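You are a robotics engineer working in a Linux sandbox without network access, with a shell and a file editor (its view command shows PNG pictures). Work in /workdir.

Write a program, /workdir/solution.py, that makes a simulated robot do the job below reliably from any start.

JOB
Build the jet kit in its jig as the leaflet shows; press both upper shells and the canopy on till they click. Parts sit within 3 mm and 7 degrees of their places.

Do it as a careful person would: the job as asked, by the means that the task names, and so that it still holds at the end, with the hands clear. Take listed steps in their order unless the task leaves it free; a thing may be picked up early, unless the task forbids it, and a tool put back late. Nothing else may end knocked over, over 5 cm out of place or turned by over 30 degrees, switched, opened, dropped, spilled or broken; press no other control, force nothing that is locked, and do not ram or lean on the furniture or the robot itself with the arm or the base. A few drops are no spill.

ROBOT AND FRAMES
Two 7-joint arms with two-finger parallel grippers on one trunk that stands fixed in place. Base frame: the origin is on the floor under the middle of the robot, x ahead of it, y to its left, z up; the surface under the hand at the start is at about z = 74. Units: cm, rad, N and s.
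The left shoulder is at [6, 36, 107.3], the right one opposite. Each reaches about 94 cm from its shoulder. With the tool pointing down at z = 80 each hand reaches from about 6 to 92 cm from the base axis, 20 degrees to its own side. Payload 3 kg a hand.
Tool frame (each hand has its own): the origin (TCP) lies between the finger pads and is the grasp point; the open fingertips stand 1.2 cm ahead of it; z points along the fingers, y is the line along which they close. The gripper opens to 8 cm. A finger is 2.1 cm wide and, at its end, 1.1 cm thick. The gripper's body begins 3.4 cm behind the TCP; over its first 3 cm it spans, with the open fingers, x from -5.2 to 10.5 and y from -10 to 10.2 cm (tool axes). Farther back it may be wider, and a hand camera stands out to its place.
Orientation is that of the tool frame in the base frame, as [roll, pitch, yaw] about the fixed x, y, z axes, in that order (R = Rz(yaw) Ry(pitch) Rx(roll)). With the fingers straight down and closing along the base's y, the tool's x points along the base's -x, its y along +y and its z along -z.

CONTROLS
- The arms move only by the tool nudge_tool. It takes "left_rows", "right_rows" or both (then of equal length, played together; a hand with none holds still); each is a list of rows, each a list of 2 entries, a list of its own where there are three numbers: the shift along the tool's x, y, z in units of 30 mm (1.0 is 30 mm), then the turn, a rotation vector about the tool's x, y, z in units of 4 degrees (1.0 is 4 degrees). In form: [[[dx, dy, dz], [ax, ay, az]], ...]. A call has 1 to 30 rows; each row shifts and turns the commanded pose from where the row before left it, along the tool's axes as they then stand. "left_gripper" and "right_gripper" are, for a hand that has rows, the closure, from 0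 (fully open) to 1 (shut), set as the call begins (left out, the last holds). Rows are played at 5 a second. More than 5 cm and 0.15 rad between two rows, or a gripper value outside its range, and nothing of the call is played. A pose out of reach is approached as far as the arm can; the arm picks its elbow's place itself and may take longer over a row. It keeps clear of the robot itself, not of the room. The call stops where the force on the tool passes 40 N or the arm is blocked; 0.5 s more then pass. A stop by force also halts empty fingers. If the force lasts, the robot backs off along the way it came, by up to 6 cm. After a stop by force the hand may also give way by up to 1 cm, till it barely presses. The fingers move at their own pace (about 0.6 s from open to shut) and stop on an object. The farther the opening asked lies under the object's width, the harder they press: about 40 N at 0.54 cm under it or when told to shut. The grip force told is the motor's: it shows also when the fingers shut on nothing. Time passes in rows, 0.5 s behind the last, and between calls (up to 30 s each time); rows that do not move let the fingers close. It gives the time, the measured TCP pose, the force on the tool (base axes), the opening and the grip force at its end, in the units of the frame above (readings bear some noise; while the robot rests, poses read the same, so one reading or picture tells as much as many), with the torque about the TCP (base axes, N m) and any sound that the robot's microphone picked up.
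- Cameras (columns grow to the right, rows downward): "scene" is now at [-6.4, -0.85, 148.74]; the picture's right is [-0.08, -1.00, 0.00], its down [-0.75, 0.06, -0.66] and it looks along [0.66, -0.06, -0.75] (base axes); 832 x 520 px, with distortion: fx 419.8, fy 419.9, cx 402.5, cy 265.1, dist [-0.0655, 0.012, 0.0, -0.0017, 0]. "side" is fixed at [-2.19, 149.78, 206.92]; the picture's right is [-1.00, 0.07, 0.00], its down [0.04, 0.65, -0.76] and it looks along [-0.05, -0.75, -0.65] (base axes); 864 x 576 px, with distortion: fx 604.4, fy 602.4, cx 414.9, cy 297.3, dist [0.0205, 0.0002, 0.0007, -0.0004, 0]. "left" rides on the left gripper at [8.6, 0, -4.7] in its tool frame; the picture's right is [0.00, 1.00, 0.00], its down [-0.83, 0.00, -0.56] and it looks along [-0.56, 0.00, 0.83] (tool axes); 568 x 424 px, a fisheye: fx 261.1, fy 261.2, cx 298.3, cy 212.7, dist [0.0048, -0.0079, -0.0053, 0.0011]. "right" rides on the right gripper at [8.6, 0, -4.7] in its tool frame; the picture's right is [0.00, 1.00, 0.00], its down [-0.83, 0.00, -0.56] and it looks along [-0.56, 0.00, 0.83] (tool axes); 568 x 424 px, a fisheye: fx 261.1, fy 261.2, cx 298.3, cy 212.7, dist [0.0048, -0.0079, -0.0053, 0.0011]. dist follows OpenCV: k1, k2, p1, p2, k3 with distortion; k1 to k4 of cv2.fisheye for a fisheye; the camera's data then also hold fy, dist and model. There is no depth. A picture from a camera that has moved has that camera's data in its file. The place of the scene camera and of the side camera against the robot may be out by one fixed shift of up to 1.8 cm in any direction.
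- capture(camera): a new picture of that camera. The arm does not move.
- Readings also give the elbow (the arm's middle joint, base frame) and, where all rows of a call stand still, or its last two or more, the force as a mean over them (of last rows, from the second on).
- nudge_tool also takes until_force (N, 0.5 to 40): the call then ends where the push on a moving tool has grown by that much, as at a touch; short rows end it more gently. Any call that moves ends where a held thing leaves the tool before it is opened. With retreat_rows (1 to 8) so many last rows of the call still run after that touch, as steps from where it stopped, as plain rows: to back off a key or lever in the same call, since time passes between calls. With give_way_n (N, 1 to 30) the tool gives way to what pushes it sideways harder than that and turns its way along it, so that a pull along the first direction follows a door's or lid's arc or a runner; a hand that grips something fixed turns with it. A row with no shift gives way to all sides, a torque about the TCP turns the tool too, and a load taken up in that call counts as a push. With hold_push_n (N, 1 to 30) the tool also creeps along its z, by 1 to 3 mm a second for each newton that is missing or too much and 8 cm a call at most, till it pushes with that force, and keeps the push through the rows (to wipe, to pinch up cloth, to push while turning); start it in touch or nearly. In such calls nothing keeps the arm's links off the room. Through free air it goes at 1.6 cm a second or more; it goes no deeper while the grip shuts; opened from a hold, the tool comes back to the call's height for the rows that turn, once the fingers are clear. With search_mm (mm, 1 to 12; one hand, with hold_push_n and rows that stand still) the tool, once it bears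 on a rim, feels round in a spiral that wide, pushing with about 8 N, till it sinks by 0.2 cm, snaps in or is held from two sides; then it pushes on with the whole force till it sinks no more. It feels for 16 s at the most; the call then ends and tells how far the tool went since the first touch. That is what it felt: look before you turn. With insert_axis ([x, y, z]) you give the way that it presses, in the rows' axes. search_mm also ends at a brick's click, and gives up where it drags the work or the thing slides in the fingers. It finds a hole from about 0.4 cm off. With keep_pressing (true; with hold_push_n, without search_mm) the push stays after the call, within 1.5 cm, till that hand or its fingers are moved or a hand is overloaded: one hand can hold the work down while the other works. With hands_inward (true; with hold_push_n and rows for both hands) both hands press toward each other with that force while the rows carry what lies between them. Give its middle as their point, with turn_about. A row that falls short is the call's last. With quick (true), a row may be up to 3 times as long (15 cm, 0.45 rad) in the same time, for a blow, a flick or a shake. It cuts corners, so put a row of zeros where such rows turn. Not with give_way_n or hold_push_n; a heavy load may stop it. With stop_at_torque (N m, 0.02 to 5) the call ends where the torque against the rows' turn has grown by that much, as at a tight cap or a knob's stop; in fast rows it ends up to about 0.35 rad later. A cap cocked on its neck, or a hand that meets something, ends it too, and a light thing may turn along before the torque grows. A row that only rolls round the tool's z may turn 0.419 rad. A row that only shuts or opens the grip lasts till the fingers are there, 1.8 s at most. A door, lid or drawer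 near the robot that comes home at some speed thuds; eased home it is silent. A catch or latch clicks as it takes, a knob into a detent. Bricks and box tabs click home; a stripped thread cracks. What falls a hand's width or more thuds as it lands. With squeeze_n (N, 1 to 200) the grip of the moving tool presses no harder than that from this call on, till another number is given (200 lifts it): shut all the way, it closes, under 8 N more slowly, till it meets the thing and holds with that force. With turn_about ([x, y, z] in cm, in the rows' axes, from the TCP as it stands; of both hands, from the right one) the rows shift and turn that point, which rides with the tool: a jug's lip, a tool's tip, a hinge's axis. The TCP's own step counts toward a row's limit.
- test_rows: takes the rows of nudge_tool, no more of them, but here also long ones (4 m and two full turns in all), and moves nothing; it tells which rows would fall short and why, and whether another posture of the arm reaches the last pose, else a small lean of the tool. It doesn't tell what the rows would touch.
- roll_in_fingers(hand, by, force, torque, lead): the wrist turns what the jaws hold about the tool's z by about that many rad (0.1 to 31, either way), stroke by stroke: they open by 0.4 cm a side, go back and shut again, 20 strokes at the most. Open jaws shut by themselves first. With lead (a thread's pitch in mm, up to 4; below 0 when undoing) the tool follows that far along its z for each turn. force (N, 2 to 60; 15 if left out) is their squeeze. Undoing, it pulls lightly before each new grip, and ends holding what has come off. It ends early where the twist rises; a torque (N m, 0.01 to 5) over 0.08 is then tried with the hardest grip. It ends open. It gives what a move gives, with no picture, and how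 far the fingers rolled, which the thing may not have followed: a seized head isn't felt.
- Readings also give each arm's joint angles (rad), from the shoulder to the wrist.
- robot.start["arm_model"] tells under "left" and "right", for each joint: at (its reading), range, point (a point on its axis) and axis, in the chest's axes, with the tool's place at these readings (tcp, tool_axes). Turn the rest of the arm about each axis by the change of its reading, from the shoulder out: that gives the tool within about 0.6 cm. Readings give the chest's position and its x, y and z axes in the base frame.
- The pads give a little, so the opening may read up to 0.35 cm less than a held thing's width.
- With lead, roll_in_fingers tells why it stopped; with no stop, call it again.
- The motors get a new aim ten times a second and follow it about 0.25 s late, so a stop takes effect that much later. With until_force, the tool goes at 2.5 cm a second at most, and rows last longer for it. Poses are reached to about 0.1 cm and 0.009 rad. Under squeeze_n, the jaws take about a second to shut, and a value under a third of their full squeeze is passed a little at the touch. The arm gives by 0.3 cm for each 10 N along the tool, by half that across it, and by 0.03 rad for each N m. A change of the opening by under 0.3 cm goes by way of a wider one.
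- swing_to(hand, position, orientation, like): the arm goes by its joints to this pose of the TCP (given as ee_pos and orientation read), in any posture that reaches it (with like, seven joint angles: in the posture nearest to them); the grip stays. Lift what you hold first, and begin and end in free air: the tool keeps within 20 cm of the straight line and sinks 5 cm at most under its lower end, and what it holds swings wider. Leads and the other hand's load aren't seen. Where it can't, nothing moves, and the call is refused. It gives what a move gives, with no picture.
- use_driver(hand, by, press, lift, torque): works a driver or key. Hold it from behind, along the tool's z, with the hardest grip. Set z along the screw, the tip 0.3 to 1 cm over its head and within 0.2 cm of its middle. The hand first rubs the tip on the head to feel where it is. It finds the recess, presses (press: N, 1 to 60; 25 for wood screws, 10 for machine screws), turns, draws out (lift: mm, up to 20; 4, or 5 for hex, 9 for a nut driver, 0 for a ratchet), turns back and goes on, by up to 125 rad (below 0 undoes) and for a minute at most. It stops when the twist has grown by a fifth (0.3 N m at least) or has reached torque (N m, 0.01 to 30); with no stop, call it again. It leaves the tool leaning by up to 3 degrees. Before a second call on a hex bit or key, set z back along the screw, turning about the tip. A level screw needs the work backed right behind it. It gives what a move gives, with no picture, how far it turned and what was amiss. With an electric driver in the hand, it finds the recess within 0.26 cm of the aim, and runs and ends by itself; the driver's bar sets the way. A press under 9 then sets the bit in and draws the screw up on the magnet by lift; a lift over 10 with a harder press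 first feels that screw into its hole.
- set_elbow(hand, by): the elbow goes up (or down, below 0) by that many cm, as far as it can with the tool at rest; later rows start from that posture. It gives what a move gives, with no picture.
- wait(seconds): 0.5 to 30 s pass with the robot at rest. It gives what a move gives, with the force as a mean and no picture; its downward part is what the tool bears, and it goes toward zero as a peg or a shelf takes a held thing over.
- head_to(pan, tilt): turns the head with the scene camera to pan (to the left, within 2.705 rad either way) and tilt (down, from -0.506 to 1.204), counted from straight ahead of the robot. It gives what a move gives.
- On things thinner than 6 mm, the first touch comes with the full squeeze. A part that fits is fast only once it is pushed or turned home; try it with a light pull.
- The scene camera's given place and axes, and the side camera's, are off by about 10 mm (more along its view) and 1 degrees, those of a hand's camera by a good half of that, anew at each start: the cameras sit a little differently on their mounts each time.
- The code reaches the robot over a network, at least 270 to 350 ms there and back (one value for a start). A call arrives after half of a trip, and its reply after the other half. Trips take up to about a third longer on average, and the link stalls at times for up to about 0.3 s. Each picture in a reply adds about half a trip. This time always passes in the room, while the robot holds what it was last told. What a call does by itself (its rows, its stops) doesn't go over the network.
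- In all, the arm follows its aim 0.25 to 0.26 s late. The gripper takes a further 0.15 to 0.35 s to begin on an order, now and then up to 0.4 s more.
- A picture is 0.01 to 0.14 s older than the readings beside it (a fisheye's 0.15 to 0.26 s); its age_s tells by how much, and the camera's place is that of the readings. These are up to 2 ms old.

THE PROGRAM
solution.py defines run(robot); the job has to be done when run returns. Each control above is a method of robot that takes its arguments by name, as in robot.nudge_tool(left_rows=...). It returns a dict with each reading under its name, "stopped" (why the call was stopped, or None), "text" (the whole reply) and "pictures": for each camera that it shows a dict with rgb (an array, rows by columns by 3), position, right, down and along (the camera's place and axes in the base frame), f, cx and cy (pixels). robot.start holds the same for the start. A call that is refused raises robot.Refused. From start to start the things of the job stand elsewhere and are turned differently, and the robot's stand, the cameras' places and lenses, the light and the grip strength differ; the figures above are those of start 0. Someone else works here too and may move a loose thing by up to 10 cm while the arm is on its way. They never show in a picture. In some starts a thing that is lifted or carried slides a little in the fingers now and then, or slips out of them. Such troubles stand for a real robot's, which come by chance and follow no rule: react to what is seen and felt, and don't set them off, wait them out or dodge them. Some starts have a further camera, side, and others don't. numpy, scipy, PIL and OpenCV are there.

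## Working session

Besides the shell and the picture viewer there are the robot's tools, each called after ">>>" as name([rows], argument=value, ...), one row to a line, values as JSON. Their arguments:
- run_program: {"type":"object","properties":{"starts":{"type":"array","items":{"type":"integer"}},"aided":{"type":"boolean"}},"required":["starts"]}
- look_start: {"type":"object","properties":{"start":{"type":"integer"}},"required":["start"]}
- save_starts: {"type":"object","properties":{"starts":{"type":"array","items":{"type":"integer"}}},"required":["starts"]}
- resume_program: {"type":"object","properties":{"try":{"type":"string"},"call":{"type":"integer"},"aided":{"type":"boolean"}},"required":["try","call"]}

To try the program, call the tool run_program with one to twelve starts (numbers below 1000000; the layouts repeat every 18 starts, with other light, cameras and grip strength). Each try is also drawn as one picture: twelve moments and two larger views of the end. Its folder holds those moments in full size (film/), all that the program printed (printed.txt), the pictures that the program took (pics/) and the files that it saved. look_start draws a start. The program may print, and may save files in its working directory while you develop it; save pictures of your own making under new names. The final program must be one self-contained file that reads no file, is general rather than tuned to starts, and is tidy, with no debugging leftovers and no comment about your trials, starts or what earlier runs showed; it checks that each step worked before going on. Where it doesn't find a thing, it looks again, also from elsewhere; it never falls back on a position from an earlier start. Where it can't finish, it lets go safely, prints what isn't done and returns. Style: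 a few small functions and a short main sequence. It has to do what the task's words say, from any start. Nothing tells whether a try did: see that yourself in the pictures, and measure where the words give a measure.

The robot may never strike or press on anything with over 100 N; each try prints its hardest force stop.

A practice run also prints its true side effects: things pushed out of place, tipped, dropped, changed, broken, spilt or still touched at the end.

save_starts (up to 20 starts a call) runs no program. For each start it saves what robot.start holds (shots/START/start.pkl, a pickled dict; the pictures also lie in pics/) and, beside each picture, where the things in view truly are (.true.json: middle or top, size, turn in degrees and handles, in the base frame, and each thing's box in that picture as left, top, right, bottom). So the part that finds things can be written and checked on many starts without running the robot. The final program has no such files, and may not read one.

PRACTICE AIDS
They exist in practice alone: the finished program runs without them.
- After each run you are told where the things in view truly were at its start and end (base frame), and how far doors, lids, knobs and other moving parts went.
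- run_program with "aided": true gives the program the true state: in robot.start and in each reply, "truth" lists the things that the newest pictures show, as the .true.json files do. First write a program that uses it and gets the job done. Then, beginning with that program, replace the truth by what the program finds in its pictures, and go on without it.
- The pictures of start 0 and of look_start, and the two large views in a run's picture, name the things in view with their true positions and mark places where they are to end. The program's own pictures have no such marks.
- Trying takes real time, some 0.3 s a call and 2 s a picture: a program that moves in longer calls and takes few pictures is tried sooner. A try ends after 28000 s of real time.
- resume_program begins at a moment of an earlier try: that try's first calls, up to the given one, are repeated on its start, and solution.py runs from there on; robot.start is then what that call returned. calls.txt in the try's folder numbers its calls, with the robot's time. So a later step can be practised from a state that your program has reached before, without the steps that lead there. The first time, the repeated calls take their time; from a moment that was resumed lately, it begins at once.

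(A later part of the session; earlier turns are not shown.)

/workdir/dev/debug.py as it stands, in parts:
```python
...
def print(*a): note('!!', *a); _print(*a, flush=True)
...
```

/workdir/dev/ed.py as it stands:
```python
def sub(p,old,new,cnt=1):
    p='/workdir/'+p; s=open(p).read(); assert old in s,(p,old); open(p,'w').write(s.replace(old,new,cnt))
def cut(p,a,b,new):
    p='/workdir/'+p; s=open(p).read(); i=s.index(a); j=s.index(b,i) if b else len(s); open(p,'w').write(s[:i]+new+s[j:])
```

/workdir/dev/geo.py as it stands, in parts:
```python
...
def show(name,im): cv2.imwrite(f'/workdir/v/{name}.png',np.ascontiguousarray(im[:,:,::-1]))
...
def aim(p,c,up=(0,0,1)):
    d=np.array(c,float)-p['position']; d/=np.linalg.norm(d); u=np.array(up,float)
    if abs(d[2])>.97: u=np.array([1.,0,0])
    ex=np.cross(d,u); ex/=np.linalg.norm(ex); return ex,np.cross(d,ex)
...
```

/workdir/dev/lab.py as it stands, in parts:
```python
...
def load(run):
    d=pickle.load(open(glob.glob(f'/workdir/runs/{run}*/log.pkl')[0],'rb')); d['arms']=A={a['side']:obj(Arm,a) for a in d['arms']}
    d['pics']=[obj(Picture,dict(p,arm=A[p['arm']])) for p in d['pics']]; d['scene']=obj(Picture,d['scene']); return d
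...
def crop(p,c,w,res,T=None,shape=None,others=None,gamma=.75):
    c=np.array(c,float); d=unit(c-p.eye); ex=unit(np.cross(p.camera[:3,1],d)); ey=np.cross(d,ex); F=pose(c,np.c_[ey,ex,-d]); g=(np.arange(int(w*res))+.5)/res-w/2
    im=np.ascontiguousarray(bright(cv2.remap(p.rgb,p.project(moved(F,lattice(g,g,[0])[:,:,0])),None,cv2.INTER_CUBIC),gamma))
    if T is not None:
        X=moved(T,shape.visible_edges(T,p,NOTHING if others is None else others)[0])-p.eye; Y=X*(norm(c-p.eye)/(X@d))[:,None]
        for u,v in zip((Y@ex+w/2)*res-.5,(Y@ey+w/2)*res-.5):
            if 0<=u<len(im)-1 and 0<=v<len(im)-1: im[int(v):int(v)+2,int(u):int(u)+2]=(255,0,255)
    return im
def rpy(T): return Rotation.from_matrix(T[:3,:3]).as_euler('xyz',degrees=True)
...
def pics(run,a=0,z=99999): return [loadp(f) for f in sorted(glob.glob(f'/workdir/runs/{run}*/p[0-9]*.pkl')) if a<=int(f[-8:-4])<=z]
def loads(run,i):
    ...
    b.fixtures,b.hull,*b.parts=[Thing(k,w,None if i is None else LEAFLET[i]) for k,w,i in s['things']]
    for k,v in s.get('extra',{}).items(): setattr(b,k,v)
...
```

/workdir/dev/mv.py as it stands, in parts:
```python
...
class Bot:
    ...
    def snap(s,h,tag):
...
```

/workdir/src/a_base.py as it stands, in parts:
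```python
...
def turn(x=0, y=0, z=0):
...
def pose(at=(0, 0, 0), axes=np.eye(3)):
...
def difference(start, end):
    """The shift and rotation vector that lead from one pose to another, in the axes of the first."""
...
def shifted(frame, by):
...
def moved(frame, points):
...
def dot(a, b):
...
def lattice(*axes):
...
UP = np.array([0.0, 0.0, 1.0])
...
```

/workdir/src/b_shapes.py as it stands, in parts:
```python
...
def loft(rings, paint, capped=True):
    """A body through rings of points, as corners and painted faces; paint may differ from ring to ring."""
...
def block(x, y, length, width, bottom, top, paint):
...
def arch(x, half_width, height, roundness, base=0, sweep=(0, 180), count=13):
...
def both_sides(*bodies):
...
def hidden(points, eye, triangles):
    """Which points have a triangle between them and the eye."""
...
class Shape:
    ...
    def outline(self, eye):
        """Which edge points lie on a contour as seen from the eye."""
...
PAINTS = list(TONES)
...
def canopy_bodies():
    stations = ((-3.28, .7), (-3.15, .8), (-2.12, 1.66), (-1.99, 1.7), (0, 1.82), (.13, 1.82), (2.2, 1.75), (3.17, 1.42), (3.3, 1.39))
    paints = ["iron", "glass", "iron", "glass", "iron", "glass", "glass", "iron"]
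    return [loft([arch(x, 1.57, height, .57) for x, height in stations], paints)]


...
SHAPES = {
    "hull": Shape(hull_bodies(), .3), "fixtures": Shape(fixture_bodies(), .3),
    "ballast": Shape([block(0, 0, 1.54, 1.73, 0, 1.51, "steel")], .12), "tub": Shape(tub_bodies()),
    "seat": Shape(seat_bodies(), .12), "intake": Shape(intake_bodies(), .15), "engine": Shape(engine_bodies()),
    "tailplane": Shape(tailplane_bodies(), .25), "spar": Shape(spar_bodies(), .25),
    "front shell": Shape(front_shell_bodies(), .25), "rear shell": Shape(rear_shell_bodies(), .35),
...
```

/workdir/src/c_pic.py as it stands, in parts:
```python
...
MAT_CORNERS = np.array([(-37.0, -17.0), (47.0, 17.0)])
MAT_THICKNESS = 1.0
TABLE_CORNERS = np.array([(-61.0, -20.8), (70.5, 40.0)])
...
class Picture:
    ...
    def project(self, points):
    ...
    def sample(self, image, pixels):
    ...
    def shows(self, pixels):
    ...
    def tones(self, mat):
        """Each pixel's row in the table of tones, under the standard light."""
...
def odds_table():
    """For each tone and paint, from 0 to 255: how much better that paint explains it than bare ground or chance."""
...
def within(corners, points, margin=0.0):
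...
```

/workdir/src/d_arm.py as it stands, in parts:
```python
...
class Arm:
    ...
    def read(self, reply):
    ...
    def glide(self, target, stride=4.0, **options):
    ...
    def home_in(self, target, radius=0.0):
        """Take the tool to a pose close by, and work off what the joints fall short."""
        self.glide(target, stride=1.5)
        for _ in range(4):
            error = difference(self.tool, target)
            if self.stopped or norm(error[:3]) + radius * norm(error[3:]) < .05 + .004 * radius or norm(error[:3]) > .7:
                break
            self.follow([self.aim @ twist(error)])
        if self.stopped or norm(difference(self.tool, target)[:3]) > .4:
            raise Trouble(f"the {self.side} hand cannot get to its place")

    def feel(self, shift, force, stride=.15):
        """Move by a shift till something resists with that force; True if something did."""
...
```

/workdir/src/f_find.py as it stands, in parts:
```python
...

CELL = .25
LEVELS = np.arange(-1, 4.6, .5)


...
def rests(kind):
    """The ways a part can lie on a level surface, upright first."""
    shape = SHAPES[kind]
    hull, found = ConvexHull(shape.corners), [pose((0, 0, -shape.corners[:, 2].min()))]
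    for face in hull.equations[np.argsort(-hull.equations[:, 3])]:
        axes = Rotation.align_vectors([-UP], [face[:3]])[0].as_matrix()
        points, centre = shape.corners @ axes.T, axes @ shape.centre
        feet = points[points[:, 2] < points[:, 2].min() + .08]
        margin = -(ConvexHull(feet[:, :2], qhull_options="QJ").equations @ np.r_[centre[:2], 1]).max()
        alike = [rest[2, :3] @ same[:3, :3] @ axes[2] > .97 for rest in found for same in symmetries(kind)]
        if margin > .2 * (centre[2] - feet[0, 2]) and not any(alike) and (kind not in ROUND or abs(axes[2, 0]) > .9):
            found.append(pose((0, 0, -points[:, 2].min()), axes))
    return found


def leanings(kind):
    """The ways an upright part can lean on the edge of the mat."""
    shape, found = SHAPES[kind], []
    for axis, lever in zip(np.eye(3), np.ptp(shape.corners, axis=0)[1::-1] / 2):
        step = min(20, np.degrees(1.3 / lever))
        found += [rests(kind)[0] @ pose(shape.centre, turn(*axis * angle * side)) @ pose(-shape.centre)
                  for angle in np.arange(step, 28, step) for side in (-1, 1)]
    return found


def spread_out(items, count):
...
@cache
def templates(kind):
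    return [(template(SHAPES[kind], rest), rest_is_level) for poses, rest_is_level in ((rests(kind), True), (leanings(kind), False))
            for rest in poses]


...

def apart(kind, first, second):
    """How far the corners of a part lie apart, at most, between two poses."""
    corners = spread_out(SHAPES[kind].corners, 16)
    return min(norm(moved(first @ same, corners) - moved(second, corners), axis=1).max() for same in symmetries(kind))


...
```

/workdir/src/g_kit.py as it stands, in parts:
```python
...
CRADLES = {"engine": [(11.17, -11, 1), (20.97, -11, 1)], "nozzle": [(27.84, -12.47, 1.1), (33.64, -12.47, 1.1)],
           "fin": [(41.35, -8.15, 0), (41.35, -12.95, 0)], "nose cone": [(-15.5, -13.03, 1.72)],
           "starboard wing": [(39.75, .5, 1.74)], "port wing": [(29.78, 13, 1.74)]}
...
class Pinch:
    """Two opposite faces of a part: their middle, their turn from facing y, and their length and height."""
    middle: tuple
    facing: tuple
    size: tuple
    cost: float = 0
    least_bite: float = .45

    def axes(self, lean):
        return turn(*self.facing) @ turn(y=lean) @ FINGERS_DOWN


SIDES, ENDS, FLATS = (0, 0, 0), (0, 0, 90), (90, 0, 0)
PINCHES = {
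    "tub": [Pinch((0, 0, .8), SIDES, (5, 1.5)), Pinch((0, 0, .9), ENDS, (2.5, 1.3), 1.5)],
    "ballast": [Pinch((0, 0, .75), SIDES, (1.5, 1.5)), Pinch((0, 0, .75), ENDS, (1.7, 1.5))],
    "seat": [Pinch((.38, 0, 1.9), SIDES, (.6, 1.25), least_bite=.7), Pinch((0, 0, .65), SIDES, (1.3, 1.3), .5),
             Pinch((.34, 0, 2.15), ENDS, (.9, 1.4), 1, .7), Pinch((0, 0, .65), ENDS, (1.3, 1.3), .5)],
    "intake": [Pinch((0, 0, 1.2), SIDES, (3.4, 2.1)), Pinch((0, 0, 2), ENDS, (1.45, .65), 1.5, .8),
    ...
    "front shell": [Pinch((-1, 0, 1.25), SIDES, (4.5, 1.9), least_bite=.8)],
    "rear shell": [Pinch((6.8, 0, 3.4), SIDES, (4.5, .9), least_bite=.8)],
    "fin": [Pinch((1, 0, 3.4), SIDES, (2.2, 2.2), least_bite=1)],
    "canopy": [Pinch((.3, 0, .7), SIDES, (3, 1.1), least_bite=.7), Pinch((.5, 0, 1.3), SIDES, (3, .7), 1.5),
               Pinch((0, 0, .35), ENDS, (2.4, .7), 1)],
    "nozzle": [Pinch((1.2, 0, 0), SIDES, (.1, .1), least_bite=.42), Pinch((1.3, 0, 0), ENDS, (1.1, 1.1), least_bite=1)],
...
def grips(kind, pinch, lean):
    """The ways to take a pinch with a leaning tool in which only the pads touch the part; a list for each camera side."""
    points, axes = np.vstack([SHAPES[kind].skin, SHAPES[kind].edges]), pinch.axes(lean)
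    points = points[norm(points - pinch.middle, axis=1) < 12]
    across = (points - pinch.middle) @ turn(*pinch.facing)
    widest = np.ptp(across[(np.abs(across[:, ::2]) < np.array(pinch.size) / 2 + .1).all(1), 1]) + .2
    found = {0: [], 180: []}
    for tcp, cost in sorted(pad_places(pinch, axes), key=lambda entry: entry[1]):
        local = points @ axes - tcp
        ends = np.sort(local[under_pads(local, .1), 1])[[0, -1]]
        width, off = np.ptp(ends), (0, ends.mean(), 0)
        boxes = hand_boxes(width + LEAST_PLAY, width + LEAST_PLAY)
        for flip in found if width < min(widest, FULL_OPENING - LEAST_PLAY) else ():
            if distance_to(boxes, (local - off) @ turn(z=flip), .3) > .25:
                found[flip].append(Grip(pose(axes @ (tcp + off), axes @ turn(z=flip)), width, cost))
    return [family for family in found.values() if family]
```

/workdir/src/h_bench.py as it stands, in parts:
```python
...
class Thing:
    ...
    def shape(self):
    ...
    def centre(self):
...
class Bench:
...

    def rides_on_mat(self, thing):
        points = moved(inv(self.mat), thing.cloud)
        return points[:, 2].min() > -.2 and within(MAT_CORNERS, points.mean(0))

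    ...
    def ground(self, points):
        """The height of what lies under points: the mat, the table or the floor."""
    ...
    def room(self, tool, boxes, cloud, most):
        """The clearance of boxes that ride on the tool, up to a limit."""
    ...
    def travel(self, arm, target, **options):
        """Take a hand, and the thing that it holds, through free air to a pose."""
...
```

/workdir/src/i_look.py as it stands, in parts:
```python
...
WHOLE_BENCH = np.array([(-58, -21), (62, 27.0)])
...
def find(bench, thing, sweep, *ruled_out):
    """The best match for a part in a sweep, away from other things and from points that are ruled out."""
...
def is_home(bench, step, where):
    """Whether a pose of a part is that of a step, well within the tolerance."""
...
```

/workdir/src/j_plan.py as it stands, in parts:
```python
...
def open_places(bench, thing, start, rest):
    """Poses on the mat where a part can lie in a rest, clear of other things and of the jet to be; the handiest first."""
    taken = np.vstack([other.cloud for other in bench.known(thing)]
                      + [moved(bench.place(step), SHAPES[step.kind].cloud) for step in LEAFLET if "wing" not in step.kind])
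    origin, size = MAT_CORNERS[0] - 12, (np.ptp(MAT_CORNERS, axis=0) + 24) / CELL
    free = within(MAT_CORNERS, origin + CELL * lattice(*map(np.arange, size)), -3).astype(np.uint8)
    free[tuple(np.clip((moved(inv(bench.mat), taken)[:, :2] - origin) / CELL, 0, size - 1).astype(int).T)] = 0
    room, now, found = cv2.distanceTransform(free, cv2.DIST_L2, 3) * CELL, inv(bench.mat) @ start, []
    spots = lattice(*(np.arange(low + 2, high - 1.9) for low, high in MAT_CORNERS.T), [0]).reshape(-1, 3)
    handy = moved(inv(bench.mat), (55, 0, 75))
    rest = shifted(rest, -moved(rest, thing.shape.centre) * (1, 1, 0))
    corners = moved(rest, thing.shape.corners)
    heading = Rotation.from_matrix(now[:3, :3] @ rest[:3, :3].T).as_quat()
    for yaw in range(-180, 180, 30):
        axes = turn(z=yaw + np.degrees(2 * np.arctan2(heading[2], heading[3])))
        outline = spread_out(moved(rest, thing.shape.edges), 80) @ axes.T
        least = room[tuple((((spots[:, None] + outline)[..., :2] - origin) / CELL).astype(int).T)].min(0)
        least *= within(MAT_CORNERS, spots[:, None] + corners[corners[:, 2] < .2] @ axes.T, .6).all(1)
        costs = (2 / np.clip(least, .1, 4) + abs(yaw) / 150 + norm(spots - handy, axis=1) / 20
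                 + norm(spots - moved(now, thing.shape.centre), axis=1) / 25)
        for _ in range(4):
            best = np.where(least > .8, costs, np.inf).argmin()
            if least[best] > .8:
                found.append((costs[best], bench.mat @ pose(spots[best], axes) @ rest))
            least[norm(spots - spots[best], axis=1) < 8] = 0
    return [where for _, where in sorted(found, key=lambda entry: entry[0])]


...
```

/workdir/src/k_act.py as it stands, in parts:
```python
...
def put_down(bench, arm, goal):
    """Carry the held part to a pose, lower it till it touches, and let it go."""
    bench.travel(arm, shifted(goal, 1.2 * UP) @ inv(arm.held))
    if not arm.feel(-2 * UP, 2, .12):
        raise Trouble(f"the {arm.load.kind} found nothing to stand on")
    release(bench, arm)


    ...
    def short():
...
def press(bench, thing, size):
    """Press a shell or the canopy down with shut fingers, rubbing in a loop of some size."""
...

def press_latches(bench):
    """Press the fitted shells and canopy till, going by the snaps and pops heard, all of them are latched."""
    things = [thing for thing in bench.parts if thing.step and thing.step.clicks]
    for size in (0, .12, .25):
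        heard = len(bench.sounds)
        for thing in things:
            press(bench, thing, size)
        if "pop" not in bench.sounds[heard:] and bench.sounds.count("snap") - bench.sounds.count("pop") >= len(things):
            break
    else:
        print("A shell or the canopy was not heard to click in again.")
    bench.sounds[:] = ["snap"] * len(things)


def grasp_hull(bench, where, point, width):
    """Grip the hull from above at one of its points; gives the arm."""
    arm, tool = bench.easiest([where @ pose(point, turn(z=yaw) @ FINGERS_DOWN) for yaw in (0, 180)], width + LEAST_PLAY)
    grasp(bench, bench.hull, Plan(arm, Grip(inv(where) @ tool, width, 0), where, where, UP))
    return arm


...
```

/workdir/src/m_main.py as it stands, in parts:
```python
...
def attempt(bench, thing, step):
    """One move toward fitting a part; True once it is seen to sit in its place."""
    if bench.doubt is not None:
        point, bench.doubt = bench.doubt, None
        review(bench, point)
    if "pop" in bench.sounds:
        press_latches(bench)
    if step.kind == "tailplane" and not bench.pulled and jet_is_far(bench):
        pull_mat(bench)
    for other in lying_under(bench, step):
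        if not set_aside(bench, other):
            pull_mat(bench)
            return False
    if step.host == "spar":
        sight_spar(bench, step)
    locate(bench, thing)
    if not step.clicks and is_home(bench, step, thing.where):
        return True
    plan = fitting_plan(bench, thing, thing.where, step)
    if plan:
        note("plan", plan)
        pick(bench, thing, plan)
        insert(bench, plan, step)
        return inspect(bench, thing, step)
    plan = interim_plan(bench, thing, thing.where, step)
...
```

```bash
cd /workdir; cat > /tmp/e1.py <<'E'
exec(open('/workdir/dev/ed.py').read())
g='src/g_kit.py'
sub(g,'''    """Two opposite faces of a part: their middle, their turn from facing y, and their length and height."""
''','''    """Two opposite faces of a part: their middle, their turn from facing y, and their length and height.

    The fingers go at least least_bite past the faces' top, and keep some spare room from the rest of the part.
    """
''')
sub(g,'''    least_bite: float = .45
''','''    least_bite: float = .45
    spare: float = .25
''')
sub(g,'''[Pinch((6.8, 0, 3.4), SIDES, (4.5, .9), least_bite=.8)]''','''[Pinch((5.8, 0, 3.4), SIDES, (2.1, 1), least_bite=1, spare=.06)]''')
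sub(g,'''Pinch((.3, 0, .7), SIDES, (3, 1.1), least_bite=.7), Pinch((.5, 0, 1.3), SIDES, (3, .7), 1.5),
               Pinch((0, 0, .35), ENDS, (2.4, .7), 1)],''','''Pinch((.3, 0, .7), SIDES, (3, 1.1), least_bite=.7), Pinch((0, 0, .35), ENDS, (2.4, .7), 1)],''')
sub(g,'''@ turn(z=flip), .3) > .25:''','''@ turn(z=flip), .3) > pinch.spare:''')
E
python3 /tmp/e1.py; cat > /tmp/t4.py <<'E'
exec(open('/workdir/dev/lab.py').read())
p=PINCHES['rear shell'][0]
for lean in (0,6,354,12,348,24,336,36,324):
    for fam in grips('rear shell',p,lean)[:1]:
        print(lean,[(g.tool[[0,2],3].round(2).tolist(),round(g.width,2),round(g.cost,2),min(moved(g.tool,[(x,0,1.25) for x in(-1.05,1.05)]).round(2).tolist(),key=lambda v:v[2])[::2]) for g in fam])
E
OMP_NUM_THREADS=1 python3 /tmp/t4.py; ./lg 034_start82 128 145; awk '$1>=137 && $1<=143' runs/034_start82/replies.txt | cut -c1-200; grep -h 'sits seat' runs/034*/notes.txt | cut -c1-40 | tr '\n' ' '
```

```text
0 [([5.8, 4.15], np.float64(2.28), np.float64(0.7), [6.85, 2.9]), ([5.3, 4.15], np.float64(2.32), np.float64(1.04), [6.35, 2.9]), ([6.3, 4.15], np.float64(2.28), np.float64(1.04), [7.35, 2.9]), ([4.8, 4.15], np.float64(2.34), np.float64(1.44), [5.85, 2.9]), ([6.8, 4.15], np.float64(2.28), np.float64(1.44), [7.85, 2.9])]
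6 [([5.89, 4.25], np.float64(2.29), np.float64(0.8), [6.8, 2.9]), ([5.39, 4.3], np.float64(2.31), np.float64(1.11), [6.31, 2.95]), ([4.9, 4.36], np.float64(2.32), np.float64(1.58), [5.81, 3.0])]
354 [([5.71, 4.25], np.float64(2.28), np.float64(0.8), [4.8, 2.9]), ([6.21, 4.3], np.float64(2.27), np.float64(1.11), [5.29, 2.95]), ([6.7, 4.36], np.float64(2.25), np.float64(1.58), [5.79, 3.0])]
12 [([6.0, 4.34], np.float64(2.28), np.float64(0.92), [6.77, 2.9]), ([5.51, 4.44], np.float64(2.3), np.float64(1.2), [6.28, 3.0]), ([5.02, 4.54], np.float64(2.3), np.float64(1.88), [5.79, 3.1])]
348 [([5.6, 4.34], np.float64(2.28), np.float64(0.92), [4.83, 2.9]), ([6.09, 4.44], np.float64(2.27), np.float64(1.2), [5.32, 3.0]), ([6.63, 4.3], np.float64(2.28), np.float64(1.5), [5.86, 2.86]), ([6.58, 4.54], np.float64(2.25), np.float64(1.88), [5.81, 3.1])]
24 [([6.26, 4.44], np.float64(2.25), np.float64(1.16), [6.71, 2.87]), ([5.8, 4.64], np.float64(2.25), np.float64(1.54), [6.26, 3.07]), ([5.25, 4.61], np.float64(2.28), np.float64(1.91), [5.7, 3.05])]
336 [([5.8, 4.64], np.float64(2.27), np.float64(1.54), [5.34, 3.07]), ([6.35, 4.61], np.float64(2.25), np.float64(1.91), [5.9, 3.05])]
36 [([6.0, 4.52], np.float64(2.26), np.float64(1.34), [6.11, 2.89]), ([6.55, 4.43], np.float64(2.24), np.float64(1.45), [6.66, 2.8]), ([5.42, 4.57], np.float64(2.28), np.float64(1.72), [5.53, 2.94]), ([6.14, 4.72], np.float64(2.24), np.float64(2.01), [6.26, 3.09])]
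324 [([5.6, 4.52], np.float64(2.27), np.float64(1.34), [5.49, 2.89]), ([6.18, 4.57], np.float64(2.25), np.float64(1.72), [6.07, 2.94]), ([5.46, 4.72], np.float64(2.27), np.float64(2.01), [5.34, 3.09])]
137 gap seat -0.09 (-0.2 0.7 0.0) [0.02 -0.03 -0.02|0.2 0.3 0.0]
138   inhand TRUE[-0.03 -0.03  0.04] dyaw-1 tilt1/0
138 held seat 0.62 0.42 [-0.05 -0.04 0.05|-0.0 0.1 -0.2]
141   inhand TRUE[-0.02  0.   -0.  ] dyaw-1 tilt1/0
141 track seat 71 q0.79 q0.00 
142 !! The seat needs another try: the right hand cannot get to its place.
137 282.8 nudge r 3 {'squeeze_n': 35, 'right_gripper': 1.0} [38.31, 31.69, 78.25] [-0.14, -0.07, -0.08] [-0.02, 0.0, 0.02] 1.27 | 
139 285.4 nudge r 6 {'until_force': 10} [38.26, 31.75, 81.4] [0.2, -0.3, 0.2] [-0.02, -0.01, -0.01] 1.27 | 
140 288.9 nudge r 12 {} [44.86, 14.67, 84.08] [0.22, 0.23, -0.05] [-0.01, 0.01, 0.0] 1.27 | 
142 290.6 nudge r 2 {} [44.85, 14.55, 82.77] [0.7, 0.4, -0.5] [-0.02, -0.02, -0.01] 1.27 | 
143 291.8 nudge l 2 {} [42.0, 35.97, 137.28] [-0.06, -0.06, -0.08] [0.02, 0.04, 0.0] 7.96 | 
149 sits seat q0.45 q0.44 [0.05 0.04 0.0 189 sits seat q0.46 q0.45 [-0.11 -0.06 0 531 sits seat q0.45 q0.46 [0.08 0.08 0.0 531 sits seat q0.46 q0.47 [0.01 0.08 0.0 165 sits seat q0.45 q0.45 [-0.02 0.01 0. 228 sits seat q0.48 q0.48 [0.07 0.04 0.0 266 sits seat q0.47 q0.47 [0.07 -0.04 0. 538 sits seat q0.47 q0.42 [0.06 0.08 0.1 538 sits seat q0.44 q0.42 [0.07 0.02 0.0 155 sits seat q0.52 q0.53 [0.06 -0.07 0. 186 sits seat q0.53 q0.52 [-0.01 -0.02 0 717 sits seat q0.41 q0.40 [0.04 0.16 0.0 717 sits seat q0.43 q0.37 [0.01 0.12 0.2 195 sits seat q0.44 q0.43 [0.02 0.04 0.0 233 sits seat q0.46 q0.45 [0.02 -0.00 0. 501 sits seat q0.46 q0.39 [0.07 0.05 0.1 501 sits seat q0.50 q0.49 [0.06 0.05 0.0 162 sits seat q0.48 q0.46 [-0.02 0.02 0. 204 sits seat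 q0.48 q0.48 [0.00 0.01 0.0 470 sits seat q0.48 q0.47 [-0.05 0.02 0. 470 sits seat q0.48 q0.45 [0.03 0.07 0.1 204 sits seat q0.51 q0.51 [0.03 -0.04 0. 239 sits seat q0.57 q0.57 [0.06 -0.03 0. 506 sits seat q0.53 q0.54 [0.09 -0.06 0. 506 sits seat q0.53 q0.52 [0.09 -0.05 0. 181 sits seat q0.36 q0.36 [0.06 0.04 0.0 248 sits seat q0.34 q0.31 [-0.02 0.03 0. 558 sits seat q0.35 q0.34 [0.04 0.07 0.0 558 sits seat q0.36 q0.30 [0.00 0.11 0.3 
```

```bash
cd /workdir; cat > /tmp/v1.py <<'E'
exec(open('/workdir/dev/lab.py').read())
P=pics('034_start85',805,846); ims=[]
for p in P:
    t=next(t for t in p.bench.parts if t.kind=='canopy')
    c=moved(p.bench.mat,(-1.0,13,1))
    if p.shows(p.project(c[None]))[0] and norm(p.eye-c)<17: ims.append(crop(p,c,10,45))
ims=ims[:6]; print(len(ims))
while len(ims)%3: ims.append(0*ims[0])
show('a',np.vstack([np.hstack(ims[i:i+3]) for i in range(0,len(ims),3)]))
E
OMP_NUM_THREADS=1 python3 /tmp/v1.py
```

```text
6
```

View /workdir/v/a.png

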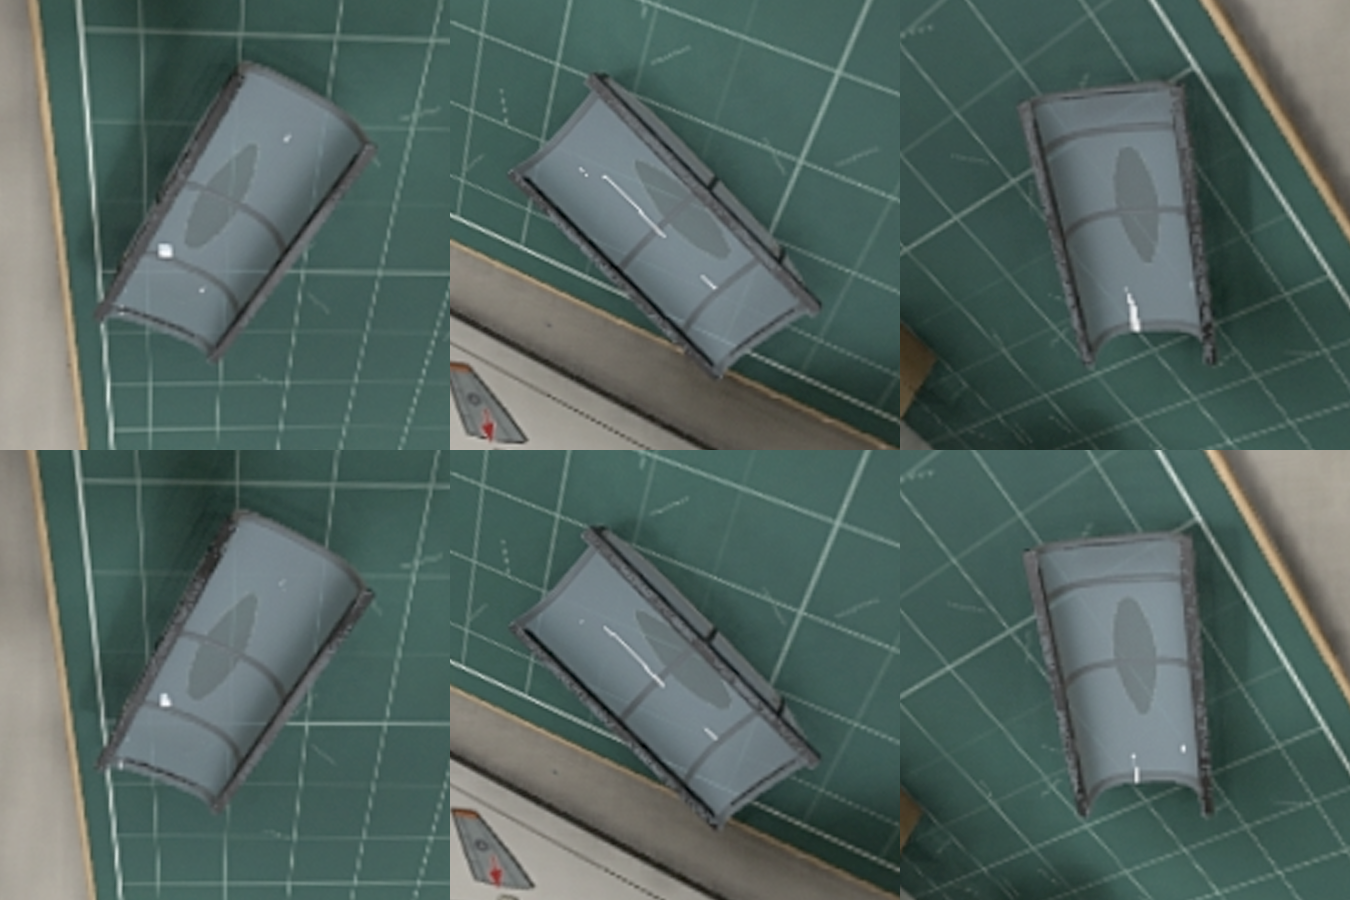

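```bash
cd /workdir; cp -r src /tmp/src_034; cat > /tmp/e2.py <<'E'
exec(open('/workdir/dev/ed.py').read())
b='src/b_shapes.py'
sub(b,'''    return [loft([arch(x, 1.57, height, .57) for x, height in stations], paints)]
''','''    corners, faces = loft([arch(x, 1.56, height, .57) for x, height in stations], paints, capped=False)
    del faces[12::13]
    return [(corners, faces), *both_sides(block(0, 1.45, 6.6, .26, 0, .2, "iron"))]
''')
sub(b,'''


ROUND = ''','''

ROUND = ''')
d='src/d_arm.py'
sub(d,'''        """Take the tool to a pose close by, and work off what the joints fall short."""
        self.glide(target, stride=1.5)
        for _ in range(4):
            error = difference(self.tool, target)
            if self.stopped or norm(error[:3]) + radius * norm(error[3:]) < .05 + .004 * radius or norm(error[:3]) > .7:
                break
''','''        """Take the tool to a pose close by; work off what the joints fall short, and the drift of a long way."""
        self.glide(target, stride=1.5)
        for _ in range(4):
            error = difference(self.tool, target)
            if self.stopped or norm(error[:3]) + radius * norm(error[3:]) < .05 + .004 * radius or norm(error[:3]) > 1.5:
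                break
            if norm(error[:3]) > .25:
                self.aim = pose(self.tool[:3, 3], self.aim[:3, :3])
''')
k='src/k_act.py'
sub(k,'''    bench.travel(arm, shifted(goal, 1.2 * UP) @ inv(arm.held))
    if not arm.feel(-2 * UP, 2, .12):''','''    bench.travel(arm, shifted(goal, 1.8 * UP) @ inv(arm.held))
    arm.home_in(shifted(goal, .8 * UP) @ inv(arm.held))
    if not arm.feel(-1.6 * UP, 2, .12):''')
cut(k,'def press_latches(bench):','def grasp_hull','''def press_latches(bench):
    """Press the fitted shells and the canopy in turn till each pop that was heard is made good by a snap."""
    things = sorted((thing for thing in bench.parts if thing.step and thing.step.clicks), key=lambda thing: thing.kind == "canopy")
    for size, thing in itertools.product((0, .12, .25), things):
        if bench.all_latched():
            return
        press(bench, thing, size)
    if not bench.all_latched():
        print("A shell or the canopy was not heard to click in again.")
        bench.sounds[:] = ["snap"] * len(things)


''')
h='src/h_bench.py'
sub(h,'''    def rides_on_mat(self, thing):''','''    def all_latched(self):
        latches = sum(thing.step.clicks for thing in self.parts if thing.step)
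        return self.sounds.count("snap") - self.sounds.count("pop") >= latches

    def rides_on_mat(self, thing):''')
j='src/j_plan.py'
sub(j,'''        outline = spread_out(moved(rest, thing.shape.edges), 80) @ axes.T
        least = room[tuple((((spots[:, None] + outline)[..., :2] - origin) / CELL).astype(int).T)].min(0)
''','''        least = room[tuple((((spots[:, None] + shadow @ axes.T)[..., :2] - origin) / CELL).astype(int).T)].min(0)
''')
sub(j,'''    corners = moved(rest, thing.shape.corners)
    heading''','''    corners, shadow = moved(rest, thing.shape.corners), moved(rest, thing.shape.cloud) * (1, 1, 0)
    shadow = shadow[np.unique((shadow / .6).round(), axis=0, return_index=True)[1]]
    heading''')
sub(j,'''            best = np.where(least > .8, costs, np.inf).argmin()
            if least[best] > .8:''','''            best = np.where(least > 1.1, costs, np.inf).argmin()
            if least[best] > 1.1:''')
E
python3 /tmp/e2.py; cat dev/ed.py; cat > /tmp/t5.py <<'E'
exec(open('/workdir/dev/lab.py').read())
for k in SHAPES:
    if k not in('hull','fixtures'): print(k,SHAPES[k].centre.round(2),round(SHAPES[k].radius,1),[r[2,:3].round(1).tolist() for r in rests(k)],len(leanings(k)))
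E
OMP_NUM_THREADS=1 python3 /tmp/t5.py
```

```text
def sub(p,old,new,cnt=1):
    p='/workdir/'+p; s=open(p).read(); assert old in s,(p,old); open(p,'w').write(s.replace(old,new,cnt))
def cut(p,a,b,new):
    p='/workdir/'+p; s=open(p).read(); i=s.index(a); j=s.index(b,i) if b else len(s); open(p,'w').write(s[:i]+new+s[j:])
ballast [-0.01  0.    0.75] 1.4 [[0.0, 0.0, 1.0], [1.0, 0.0, 0.0], [0.0, 1.0, 0.0]] 4
tub [-0.05  0.01  0.78] 3.4 [[0.0, 0.0, 1.0], [-0.0, -1.0, 0.0], [0.0, 1.0, 0.0], [-0.0, 0.0, -1.0], [1.0, 0.0, -0.2]] 4
seat [0.09 0.   1.45] 1.8 [[0.0, 0.0, 1.0], [-1.0, 0.0, 0.0], [0.0, 1.0, 0.0], [-0.0, -1.0, 0.0], [0.9, 0.0, -0.3]] 4
intake [-0.3   0.    1.19] 2.7 [[0.0, 0.0, 1.0], [-0.0, -1.0, 0.0], [0.0, 1.0, 0.0], [0.9, 0.0, 0.4], [-1.0, 0.0, 0.0], [0.0, 0.0, -1.0]] 4
engine [ 0.01 -0.    0.  ] 3.4 [[0.0, 0.0, 1.0], [1.0, 0.0, 0.0], [-1.0, 0.0, 0.0]] 4
tailplane [0.75 0.02 0.75] 10.2 [[0.0, 0.0, 1.0], [1.0, 0.0, -0.2], [-0.0, 0.0, -1.0]] 8
spar [0.01 0.01 1.04] 8.3 [[0.0, 0.0, 1.0], [1.0, 0.0, 0.0], [-0.0, 0.0, -1.0]] 8
front shell [0.07 0.   1.27] 5.7 [[0.0, 0.0, 1.0], [-0.0, -1.0, 0.0], [0.0, 1.0, 0.0], [0.0, 0.0, -1.0], [-1.0, 0.0, 0.0], [1.0, 0.0, 0.0]] 4
rear shell [8.83 0.01 2.1 ] 10.2 [[0.0, 0.0, 1.0], [1.0, 0.0, 0.0], [-0.0, 0.0, -1.0]] 8
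fin [0.91 0.   2.56] 4.4 [[0.0, 0.0, 1.0], [0.0, 1.0, 0.0], [-0.0, -1.0, 0.0]] 4
canopy [ 0.   -0.    0.87] 3.8 [[0.0, 0.0, 1.0]] 4
nozzle [ 1.24 -0.   -0.  ] 1.7 [[0.0, 0.0, 1.0], [1.0, 0.0, 0.0], [-1.0, 0.0, 0.0]] 4
nose cone [-1.67 -0.   -0.  ] 3.7 [[0.0, 0.0, 1.0], [-1.0, 0.0, 0.0]] 4
starboard wing [ 1.88  4.83 -0.  ] 7.7 [[0.0, 0.0, 1.0], [-0.0, -0.0, -1.0]] 6
port wing [ 1.88 -4.83 -0.  ] 7.7 [[0.0, 0.0, 1.0], [0.0, 0.0, -1.0]] 6
```

```bash
cd /workdir; cat > /tmp/e3.py <<'E'
exec(open('/workdir/dev/ed.py').read())
f='src/f_find.py'
sub(f,'''CELL = .25
LEVELS = np.arange(-1, 4.6, .5)
''','''CELL = .25
TALLEST_TEMPLATE = 4.5
''')
sub(f,'''    return found


def leanings(kind):
    """The ways an upright part can lean on the edge of the mat."""
    shape, found = SHAPES[kind], []
    for axis, lever in zip(np.eye(3), np.ptp(shape.corners, axis=0)[1::-1] / 2):
        step = min(20, np.degrees(1.3 / lever))
        found += [rests(kind)[0] @ pose(shape.centre, turn(*axis * angle * side)) @ pose(-shape.centre)
                  for angle in np.arange(step, 28, step) for side in (-1, 1)]
    return found
''','''    return found + [pose((0, 0, shape.corners[:, 2].max()), turn(x=180))] * (kind == "canopy")


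def leanings(shape, rest, both_ways):
    """Poses in which a part leans out of a rest about one of its axes, or also about both."""
    steps = np.minimum(20, np.degrees(2.6 / np.ptp(moved(rest, shape.corners), axis=0)[1::-1]))
    angles = itertools.product(*(step * np.arange(-(28 // step), 28 // step + 1) for step in steps))
    poses = [pose(axes=turn(x, y)) @ rest for x, y in angles if (x or y) and (both_ways or not x * y)]
    return [shifted(where, -UP * moved(where, shape.corners)[:, 2].min()) for where in poses]
''')
cut(f,'''@cache
def templates(kind):''','def apart(','''@cache
def templates(kind, tumbled):
    """Templates of a part in its rests and, second, leaning: out of the upright rest or, if it has tumbled, out of any."""
    shape = SHAPES[kind]
    leaning = [where for rest in rests(kind)[:None if tumbled else 1] for where in leanings(shape, rest, tumbled)]
    return [[template(shape, where) for where in poses] for poses in (rests(kind), leaning)]


def template(shape, rest):
    """What shows of a resting part from above (skin and paints, edges and ways, the ground around), and its underside."""
    rest, span = shifted(rest, -moved(rest, shape.centre) * (1, 1, 0)), np.arange(-12, 12, .2)
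    eye, cloud = moved(inv(rest), (0, 0, 40)), moved(rest, shape.cloud)
    skin = np.flatnonzero(~hidden(shape.skin, eye, shape.triangles) & (np.abs(shape.normals @ rest[2, :3]) > .3))
    edges = np.flatnonzero(~hidden(shape.edges, eye, shape.triangles) & (np.abs(shape.along @ rest[2, :3]) < .7)
                           & (shape.outline(eye) | shape.sharp))
    skin, edges, around = spread_out(skin, 50), spread_out(edges, 60), lattice(span, span, [0]).reshape(-1, 3)
    distance = KDTree(cloud * (1, 1, 0)).query(around, distance_upper_bound=1)[0]
    along, cloud = shape.along[edges] @ rest[:3, :3].T, cloud[cloud[:, 2].argsort()]
    underside = cloud[np.unique((2.5 * cloud[:, :2] / shape.radius).round(), axis=0, return_index=True)[1]]
    return (moved(rest, shape.skin[skin]), shape.paints[skin], moved(rest, shape.edges[edges]),
            np.degrees(np.arctan2(along[:, 1], along[:, 0])), around[spread_out(np.flatnonzero(np.abs(distance - .7) < .1), 30)],
            underside, rest)


class Sweep:
    """What a set of pictures shows on levels over a patch of the bench: paints, ways of edges and bare ground.

    A part may lie on the ground or, in a sweep with some rise, up to so high on other things.
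    """

    def __init__(self, pictures, mat, corners, margin=11, rise=0):
        corners = np.clip(corners, *TABLE_CORNERS)
        self.xs, self.ys = (np.arange(low - margin, high + margin, CELL) for low, high in corners.T)
        self.pictures, self.mat, self.spots, self.rise = pictures, mat, lattice(self.xs, self.ys, [0])[:, :, 0], rise
        self.levels, self.inside = np.arange(-MAT_THICKNESS, rise + TALLEST_TEMPLATE + .1, .5), within(corners, self.spots)
        total = np.zeros((len(self.levels), len(self.xs), len(self.ys), len(PAINTS) + 3), np.float32)
        for picture in pictures:
            self.add(total, picture)
        total /= total[..., -1:] + .01
        *paints, cosine, sine, _ = np.moveaxis(total, -1, 0)
        ways = [np.float16(np.cos(angle) * cosine + np.sin(angle) * sine) for angle in np.arange(8) * np.pi / 4]
        self.volume = np.stack([np.maximum(*paints[:2]), *paints[1:], *ways], out=np.empty((len(PAINTS) + 8, *sine.shape), np.float16))
        self.edginess = cv2.blur(np.hypot(cosine, sine)[2:7].mean(0), (7, 7)) * self.inside

    def add(self, total, picture):
        eye = moved(inv(self.mat), picture.eye)
        near = tuple(slice(*np.searchsorted(axis, (at - 1.2 * eye[2], at + 1.2 * eye[2])))
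                     for axis, at in zip((self.xs, self.ys), eye))
        spots, smooth = self.spots[near], cv2.GaussianBlur(picture.plain, (0, 0), 1).astype(np.float32)
        if min(spots.shape[:2]) < 3:
            return
        weight = np.float32(1 + (norm(spots[..., :2] - eye[:2], axis=-1) / eye[2]) ** 2) ** -4
        odds = odds_table()[picture.tones(self.mat)]
        for level, z in zip(total, self.levels):
            pixels = picture.project(moved(self.mat, spots + z * UP))
            view = picture.sample(smooth, pixels)
            across, along = np.gradient(view, axis=(0, 1)) / (view.mean(2, keepdims=True) + 25)
            edge = np.dstack([dot(along, along) - dot(across, across), -2 * dot(across, along)])
            edge /= np.hypot(edge[..., :1], edge[..., 1:]) + .08 ** 2
            layers = np.dstack([picture.sample(odds, pixels) / np.float32(255), edge, np.ones_like(weight)])
            level[near] += layers * (weight * picture.shows(pixels))[..., None]

    def cells(self, offsets):
        return (offsets[:, :2] / CELL).round().astype(int) @ (len(self.ys), 1)

    def relief(self, points):
        """The height over each spot of the ground or of the highest of some points."""
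        heights = np.float32(np.where(within(MAT_CORNERS, self.spots), 0, -MAT_THICKNESS))
        points = points[within(self.spots[[0, -1], [0, -1], :2], points)]
        np.maximum.at(heights.ravel(), self.cells(points - self.spots[0, 0]), points[:, 2] - .2)
        return cv2.morphologyEx(heights, cv2.MORPH_CLOSE, np.ones((3, 3))).ravel()

    def likely_spots(self, shape, taken):
        """Spots where the middle of a shape may be: away from taken points or, in a sweep with some rise, close to them."""
        clearance = KDTree(taken * (1, 1, 0)).query(self.spots, distance_upper_bound=shape.radius)[0]
        if self.rise:
            return self.spots[self.inside & (clearance < shape.radius)]
        paints = self.volume[np.bincount(shape.paints).argmax(), 1:7].mean(0, np.float32)
        promise = cv2.dilate(cv2.blur(paints, (5, 5)) + .2, np.ones((7, 7))) * np.minimum(self.edginess, .2) * (clearance > .8)
        return self.spots.reshape(-1, 3)[np.argsort(-promise.ravel())[:min(7000, np.count_nonzero(promise > 0))]]

    def matches(self, pattern, spots, relief, yaws):
        """The best spots for a template that is let down onto a relief, at each yaw, with their scores."""
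        skin, paints, edges, ways, around, underside, rest = pattern
        points, flat, cells = np.vstack([skin, around, edges]), self.volume.ravel(), self.cells(spots - self.spots[0, 0])[:, None]
        weights = np.float32(np.concatenate([np.full(len(p), w / len(p)) for p, w in ((skin, 1.5), (around, .8), (edges, 2))]))
        levels = (2 * np.clip(points[:, 2], 0, TALLEST_TEMPLATE)).round().astype(int)
        for yaw in yaws if len(spots) else ():
            bases = (relief[cells + self.cells(underside @ turn(z=yaw).T)] - np.float32(underside[:, 2])).max(1)
            bases = np.clip((2 * bases).round() / 2, -MAT_THICKNESS, self.rise)
            starts = cells + np.searchsorted(self.levels, bases)[:, None] * len(relief)
            channels = np.r_[paints, 0 * around[:, 0], len(PAINTS) + ((ways + yaw) / 22.5).round() % 8].astype(int)
            offsets = (channels * len(self.levels) + levels) * len(relief) + self.cells(points @ turn(z=yaw).T)
            some = np.argsort(-flat[starts + offsets[::5]] @ weights[::5])[:300]
            scores = flat[starts[some] + offsets] @ weights
            for _ in range(3):
                best = some[scores.argmax()]
                yield scores.max(), pose(spots[best] + bases[best] * UP, turn(z=yaw)) @ rest
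                scores[norm(spots[some] - spots[best], axis=1) < 2.5] = -9

    def proposals(self, kind, taken):
        """For the few best sites, the best upright and other poses (in the mat's frame) of a part."""
        shape, found, sites = SHAPES[kind], [], []
        spots, yaws = self.likely_spots(shape, taken), np.arange(0, 360, 360 / (int(14 * shape.radius) + 6))
        uneven = within(MAT_CORNERS, spots, -shape.radius) & ~within(MAT_CORNERS, spots, 1) | (self.rise > 0)
        relief = self.relief(taken if self.rise else taken[:0])
        for patterns, allowed in zip(templates(kind, self.rise > 0), (spots, spots[uneven])):
            found += [match for pattern in patterns for match in self.matches(pattern, allowed, relief, yaws)]
        for _, where in sorted(found, key=lambda entry: -entry[0])[:20000]:
            centre = moved(where, shape.centre)
            site = next((site for site in sites if norm((site[0] - centre)[:2]) < 2.5), None)
            if site is None and len(sites) < 5:
                sites.append(site := (centre, [], []))
            like = site and site[1 + (where[2, 2] > .9999)]
            if site and len(like) < 4 and all(apart(kind, where, other) > .2 * shape.radius + .5 for other in like):
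                like.append(where)
        return [poses for _, *poses in sites]


''')
m='src/m_main.py'
sub(m,'''    if "pop" in bench.sounds:
        press_latches(bench)
''','''    press_latches(bench)
''')
sub(m,'''    if not step.clicks and is_home(bench, step, thing.where):''','''    if is_home(bench, step, thing.where):''')
E
python3 /tmp/e3.py; ls /tmp/*.py /tmp/found* | tr '\n' ' '; cat > /tmp/t6.py <<'E'
exec(open('/workdir/dev/lab.py').read())
# survey search against logged result
for run in sys.argv[1:]:
    ref=loads(run,0); P=[p for p in pics(run,0,50)]; n0=pickle.load(open(glob.glob(f'/workdir/runs/{run}*/s00.pkl')[0],'rb'))['calls']; P=[p for p in P if p.n<=n0]
    for p in P: p.arm=next(a for a in ref.arms if a.side==p.arm.side)
    b=loads(run,0); t0=time.time()
    for t in b.parts:
        if t.kind not in CRADLES: t.where=None
    sw=Sweep(P,b.mat,WHOLE_BENCH); o=run
    for t in sorted(b.parts,key=lambda t:-t.shape.radius):
        if t.where is None:
            m=find(b,t,sw); t.where=m.where
            d=min([apart(t.kind,m.where,r.where) for r in ref.parts if r.kind==t.kind and r.where is not None],default=99)
            o+=f' {t.kind[:5]} {m.quality:.2f}'+(f' D{d:.1f}' if d>.3 else '')
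    print(o,f'{time.time()-t0:.0f}s',flush=True)
E
(OMP_NUM_THREADS=1 python3 /tmp/t6.py 034_start73 034_start74 034_start77 034_start81 > /tmp/o1.txt 2>&1 &
OMP_NUM_THREADS=1 python3 /tmp/t6.py 034_start82 034_start83 034_start85 034_start86 > /tmp/o2.txt 2>&1; wait); cat /tmp/o1.txt /tmp/o2.txt; grep -h found runs/034_start73/notes.txt | cut -d' ' -f3- | tr '\n' ' '
```

```text
/tmp/a.py /tmp/a1.py /tmp/a2.py /tmp/a3.py /tmp/a4.py /tmp/a5.py /tmp/a6.py /tmp/b.py /tmp/e1.py /tmp/e2.py /tmp/e3.py /tmp/found18.pkl /tmp/found19.pkl /tmp/found21.pkl /tmp/found22.pkl /tmp/found24.pkl /tmp/found25.pkl /tmp/found27.pkl /tmp/found28.pkl /tmp/found31.pkl /tmp/found35.pkl /tmp/g.py /tmp/g2.py /tmp/t.py /tmp/t2.py /tmp/t3.py /tmp/t4.py /tmp/t5.py /tmp/v.py /tmp/v1.py /tmp/w.py /tmp/x.py /tmp/x1.py 034_start73 tailp 0.58 rear  0.49 spar 0.59 front 0.50 canop 0.57 tub 0.43 intak 0.60 intak 0.59 seat 0.35 seat 0.28 balla 0.29 51s
034_start74 tailp 0.56 rear  0.56 spar 0.63 front 0.55 canop 0.63 tub 0.46 intak 0.51 intak 0.50 seat 0.42 seat 0.41 balla 0.28 47s
034_start77 tailp 0.56 rear  0.55 spar 0.58 front 0.42 canop 0.53 tub 0.42 intak 0.59 intak 0.58 seat 0.43 seat 0.40 balla 0.30 52s
034_start81 tailp 0.59 rear  0.47 spar 0.58 front 0.42 canop 0.64 tub 0.46 intak 0.57 intak 0.42 seat 0.44 seat 0.37 balla 0.43 43s
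034_start82 tailp 0.68 rear  0.49 spar 0.58 front 0.47 canop 0.72 tub 0.46 intak 0.62 intak 0.57 seat 0.40 seat 0.36 balla 0.42 51s
034_start83 tailp 0.62 rear  0.54 spar 0.55 front 0.54 canop 0.58 tub 0.53 intak 0.57 intak 0.51 seat 0.56 seat 0.38 balla 0.31 49s
034_start85 tailp 0.66 rear  0.53 spar 0.67 front 0.51 canop 0.61 tub 0.47 intak 0.59 intak 0.51 seat 0.50 seat 0.46 balla 0.37 49s
034_start86 tailp 0.48 rear  0.42 spar 0.54 front 0.42 canop 0.33 tub 0.35 intak 0.51 intak 0.44 seat 0.43 seat 0.31 balla 0.36 45s
tailplane q0.58 rear shell q0.48 spar q0.59 front shell q0.50 canopy q0.55 tub q0.43 intake q0.60 intake q0.58 seat q0.35 seat q0.27 ballast q0.29 
```

```bash
cd /workdir; cat > /tmp/t7.py <<'E'
exec(open('/workdir/dev/lab.py').read())
def case(run,a,z,kind,idx=None,centre=None,reach=13):
    P=pics(run,a,z); b=P[-1].bench
    c=[t for t in b.parts if t.kind==kind and (not t.step or idx is not None)]; t=c[idx or 0]
    if idx is None and len(c)>1: t=min(c,key=lambda t:0 if t.where is None else t.where[2,3]*-1+100)
    ref=t.where; cen=np.mean([moved(inv(b.mat),p.eye) for p in P],0)[:2] if centre is None else np.array(centre)
    t.where=None; out=[]
    for rise in (0,6):
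        t0=time.time(); sw=Sweep(P,b.mat,cen+[[-reach],[reach]],rise=rise); m=find(b,t,sw)
        print(run,kind,len(P),'rise',rise,f'q{m.quality:.2f}',moved(inv(b.mat)@m.where,t.shape.centre).round(1),rpy(inv(b.mat)@m.where).round(), 'ref',None if ref is None else round(apart(kind,ref,m.where),1),f'{time.time()-t0:.0f}s',flush=True); out.append(m)
    cc=moved(m.where,t.shape.centre)
    return [crop(p,cc,max(8,2.6*t.shape.radius),300/max(8,2.6*t.shape.radius),m.where,t.shape)[:299,:299] for p in P[:2]]
ims=[]
if sys.argv[1]=='0':
    ims+=case('034_start81',570,577,'rear shell'); ims+=case('034_start85',800,812,'canopy'); ims+=case('034_start74',203,211,'seat')
else:
    ims+=case('034_start83',528,537,'rear shell')
    for k in('intake','engine','spar'): ims+=case('034_start83',455,472,k,0)
pickle.dump(ims,open(f'/tmp/ims{sys.argv[1]}.pkl','wb'))
E
./lg 034_start74 184 225 xxx | head -20; ./lg 034_start85 778 820 xxx| head; ./lg 034_start83 525 556 xxx | head;  ./lg 034_start83 440 475 xxx | head -5
```

```text
184 STOP nudge_tool stopped in row 14 (right hand): the held thing left the tool; the commanded pose is now the measured one 
184 !! The seat needs another try: the right hand did not get through.
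198 review seat q0.09 0.29
204 close seat q0.09
212 wide seat q0.06
778 STOP nudge_tool stopped in row 8 (left hand): the held thing left the tool; the commanded pose is now the measured one 
778 !! The canopy needs another try: the left hand did not get through.
792 review canopy q0.14 0.42
798 close canopy q0.13
806 wide canopy q0.38
812 close canopy q0.30
812   located 
819 close canopy q0.29
819   located 
819 plan left w2.9 tcp[1.   0.   2.45] lean15/0 c4.2 from[-1.2 12.9 -0.1]
525 STOP nudge_tool stopped in row 11 (left hand): the held thing left the tool; the commanded pose is now the measured one 
525 !! The rear shell needs another try: the left hand did not get through.
537 review rear shell q0.05 0.28
543 close rear shell q0.51
543   located 
549 close rear shell q0.50
549   located 
549 via right w2.2 tcp[6.96 0.   4.53] lean17/18 c4.9 from[5.4 7.5 2. ]
440   inhand TRUE[0.02 0.   0.02] dyaw-179 tilt0/0
440 held spar 0.67 0.38 [0.08 0.01 0.02|-0.2 -0.1 0.4]
443   inhand TRUE[ 0.05 -0.02 -0.01] dyaw180 tilt0/0
443 track spar 208 q0.65 q0.00 
448 touch spar [-0.02 -0.00 -0.02|0.1 -0.1 -0.1] (-0.4 1.2 -0.2)
```

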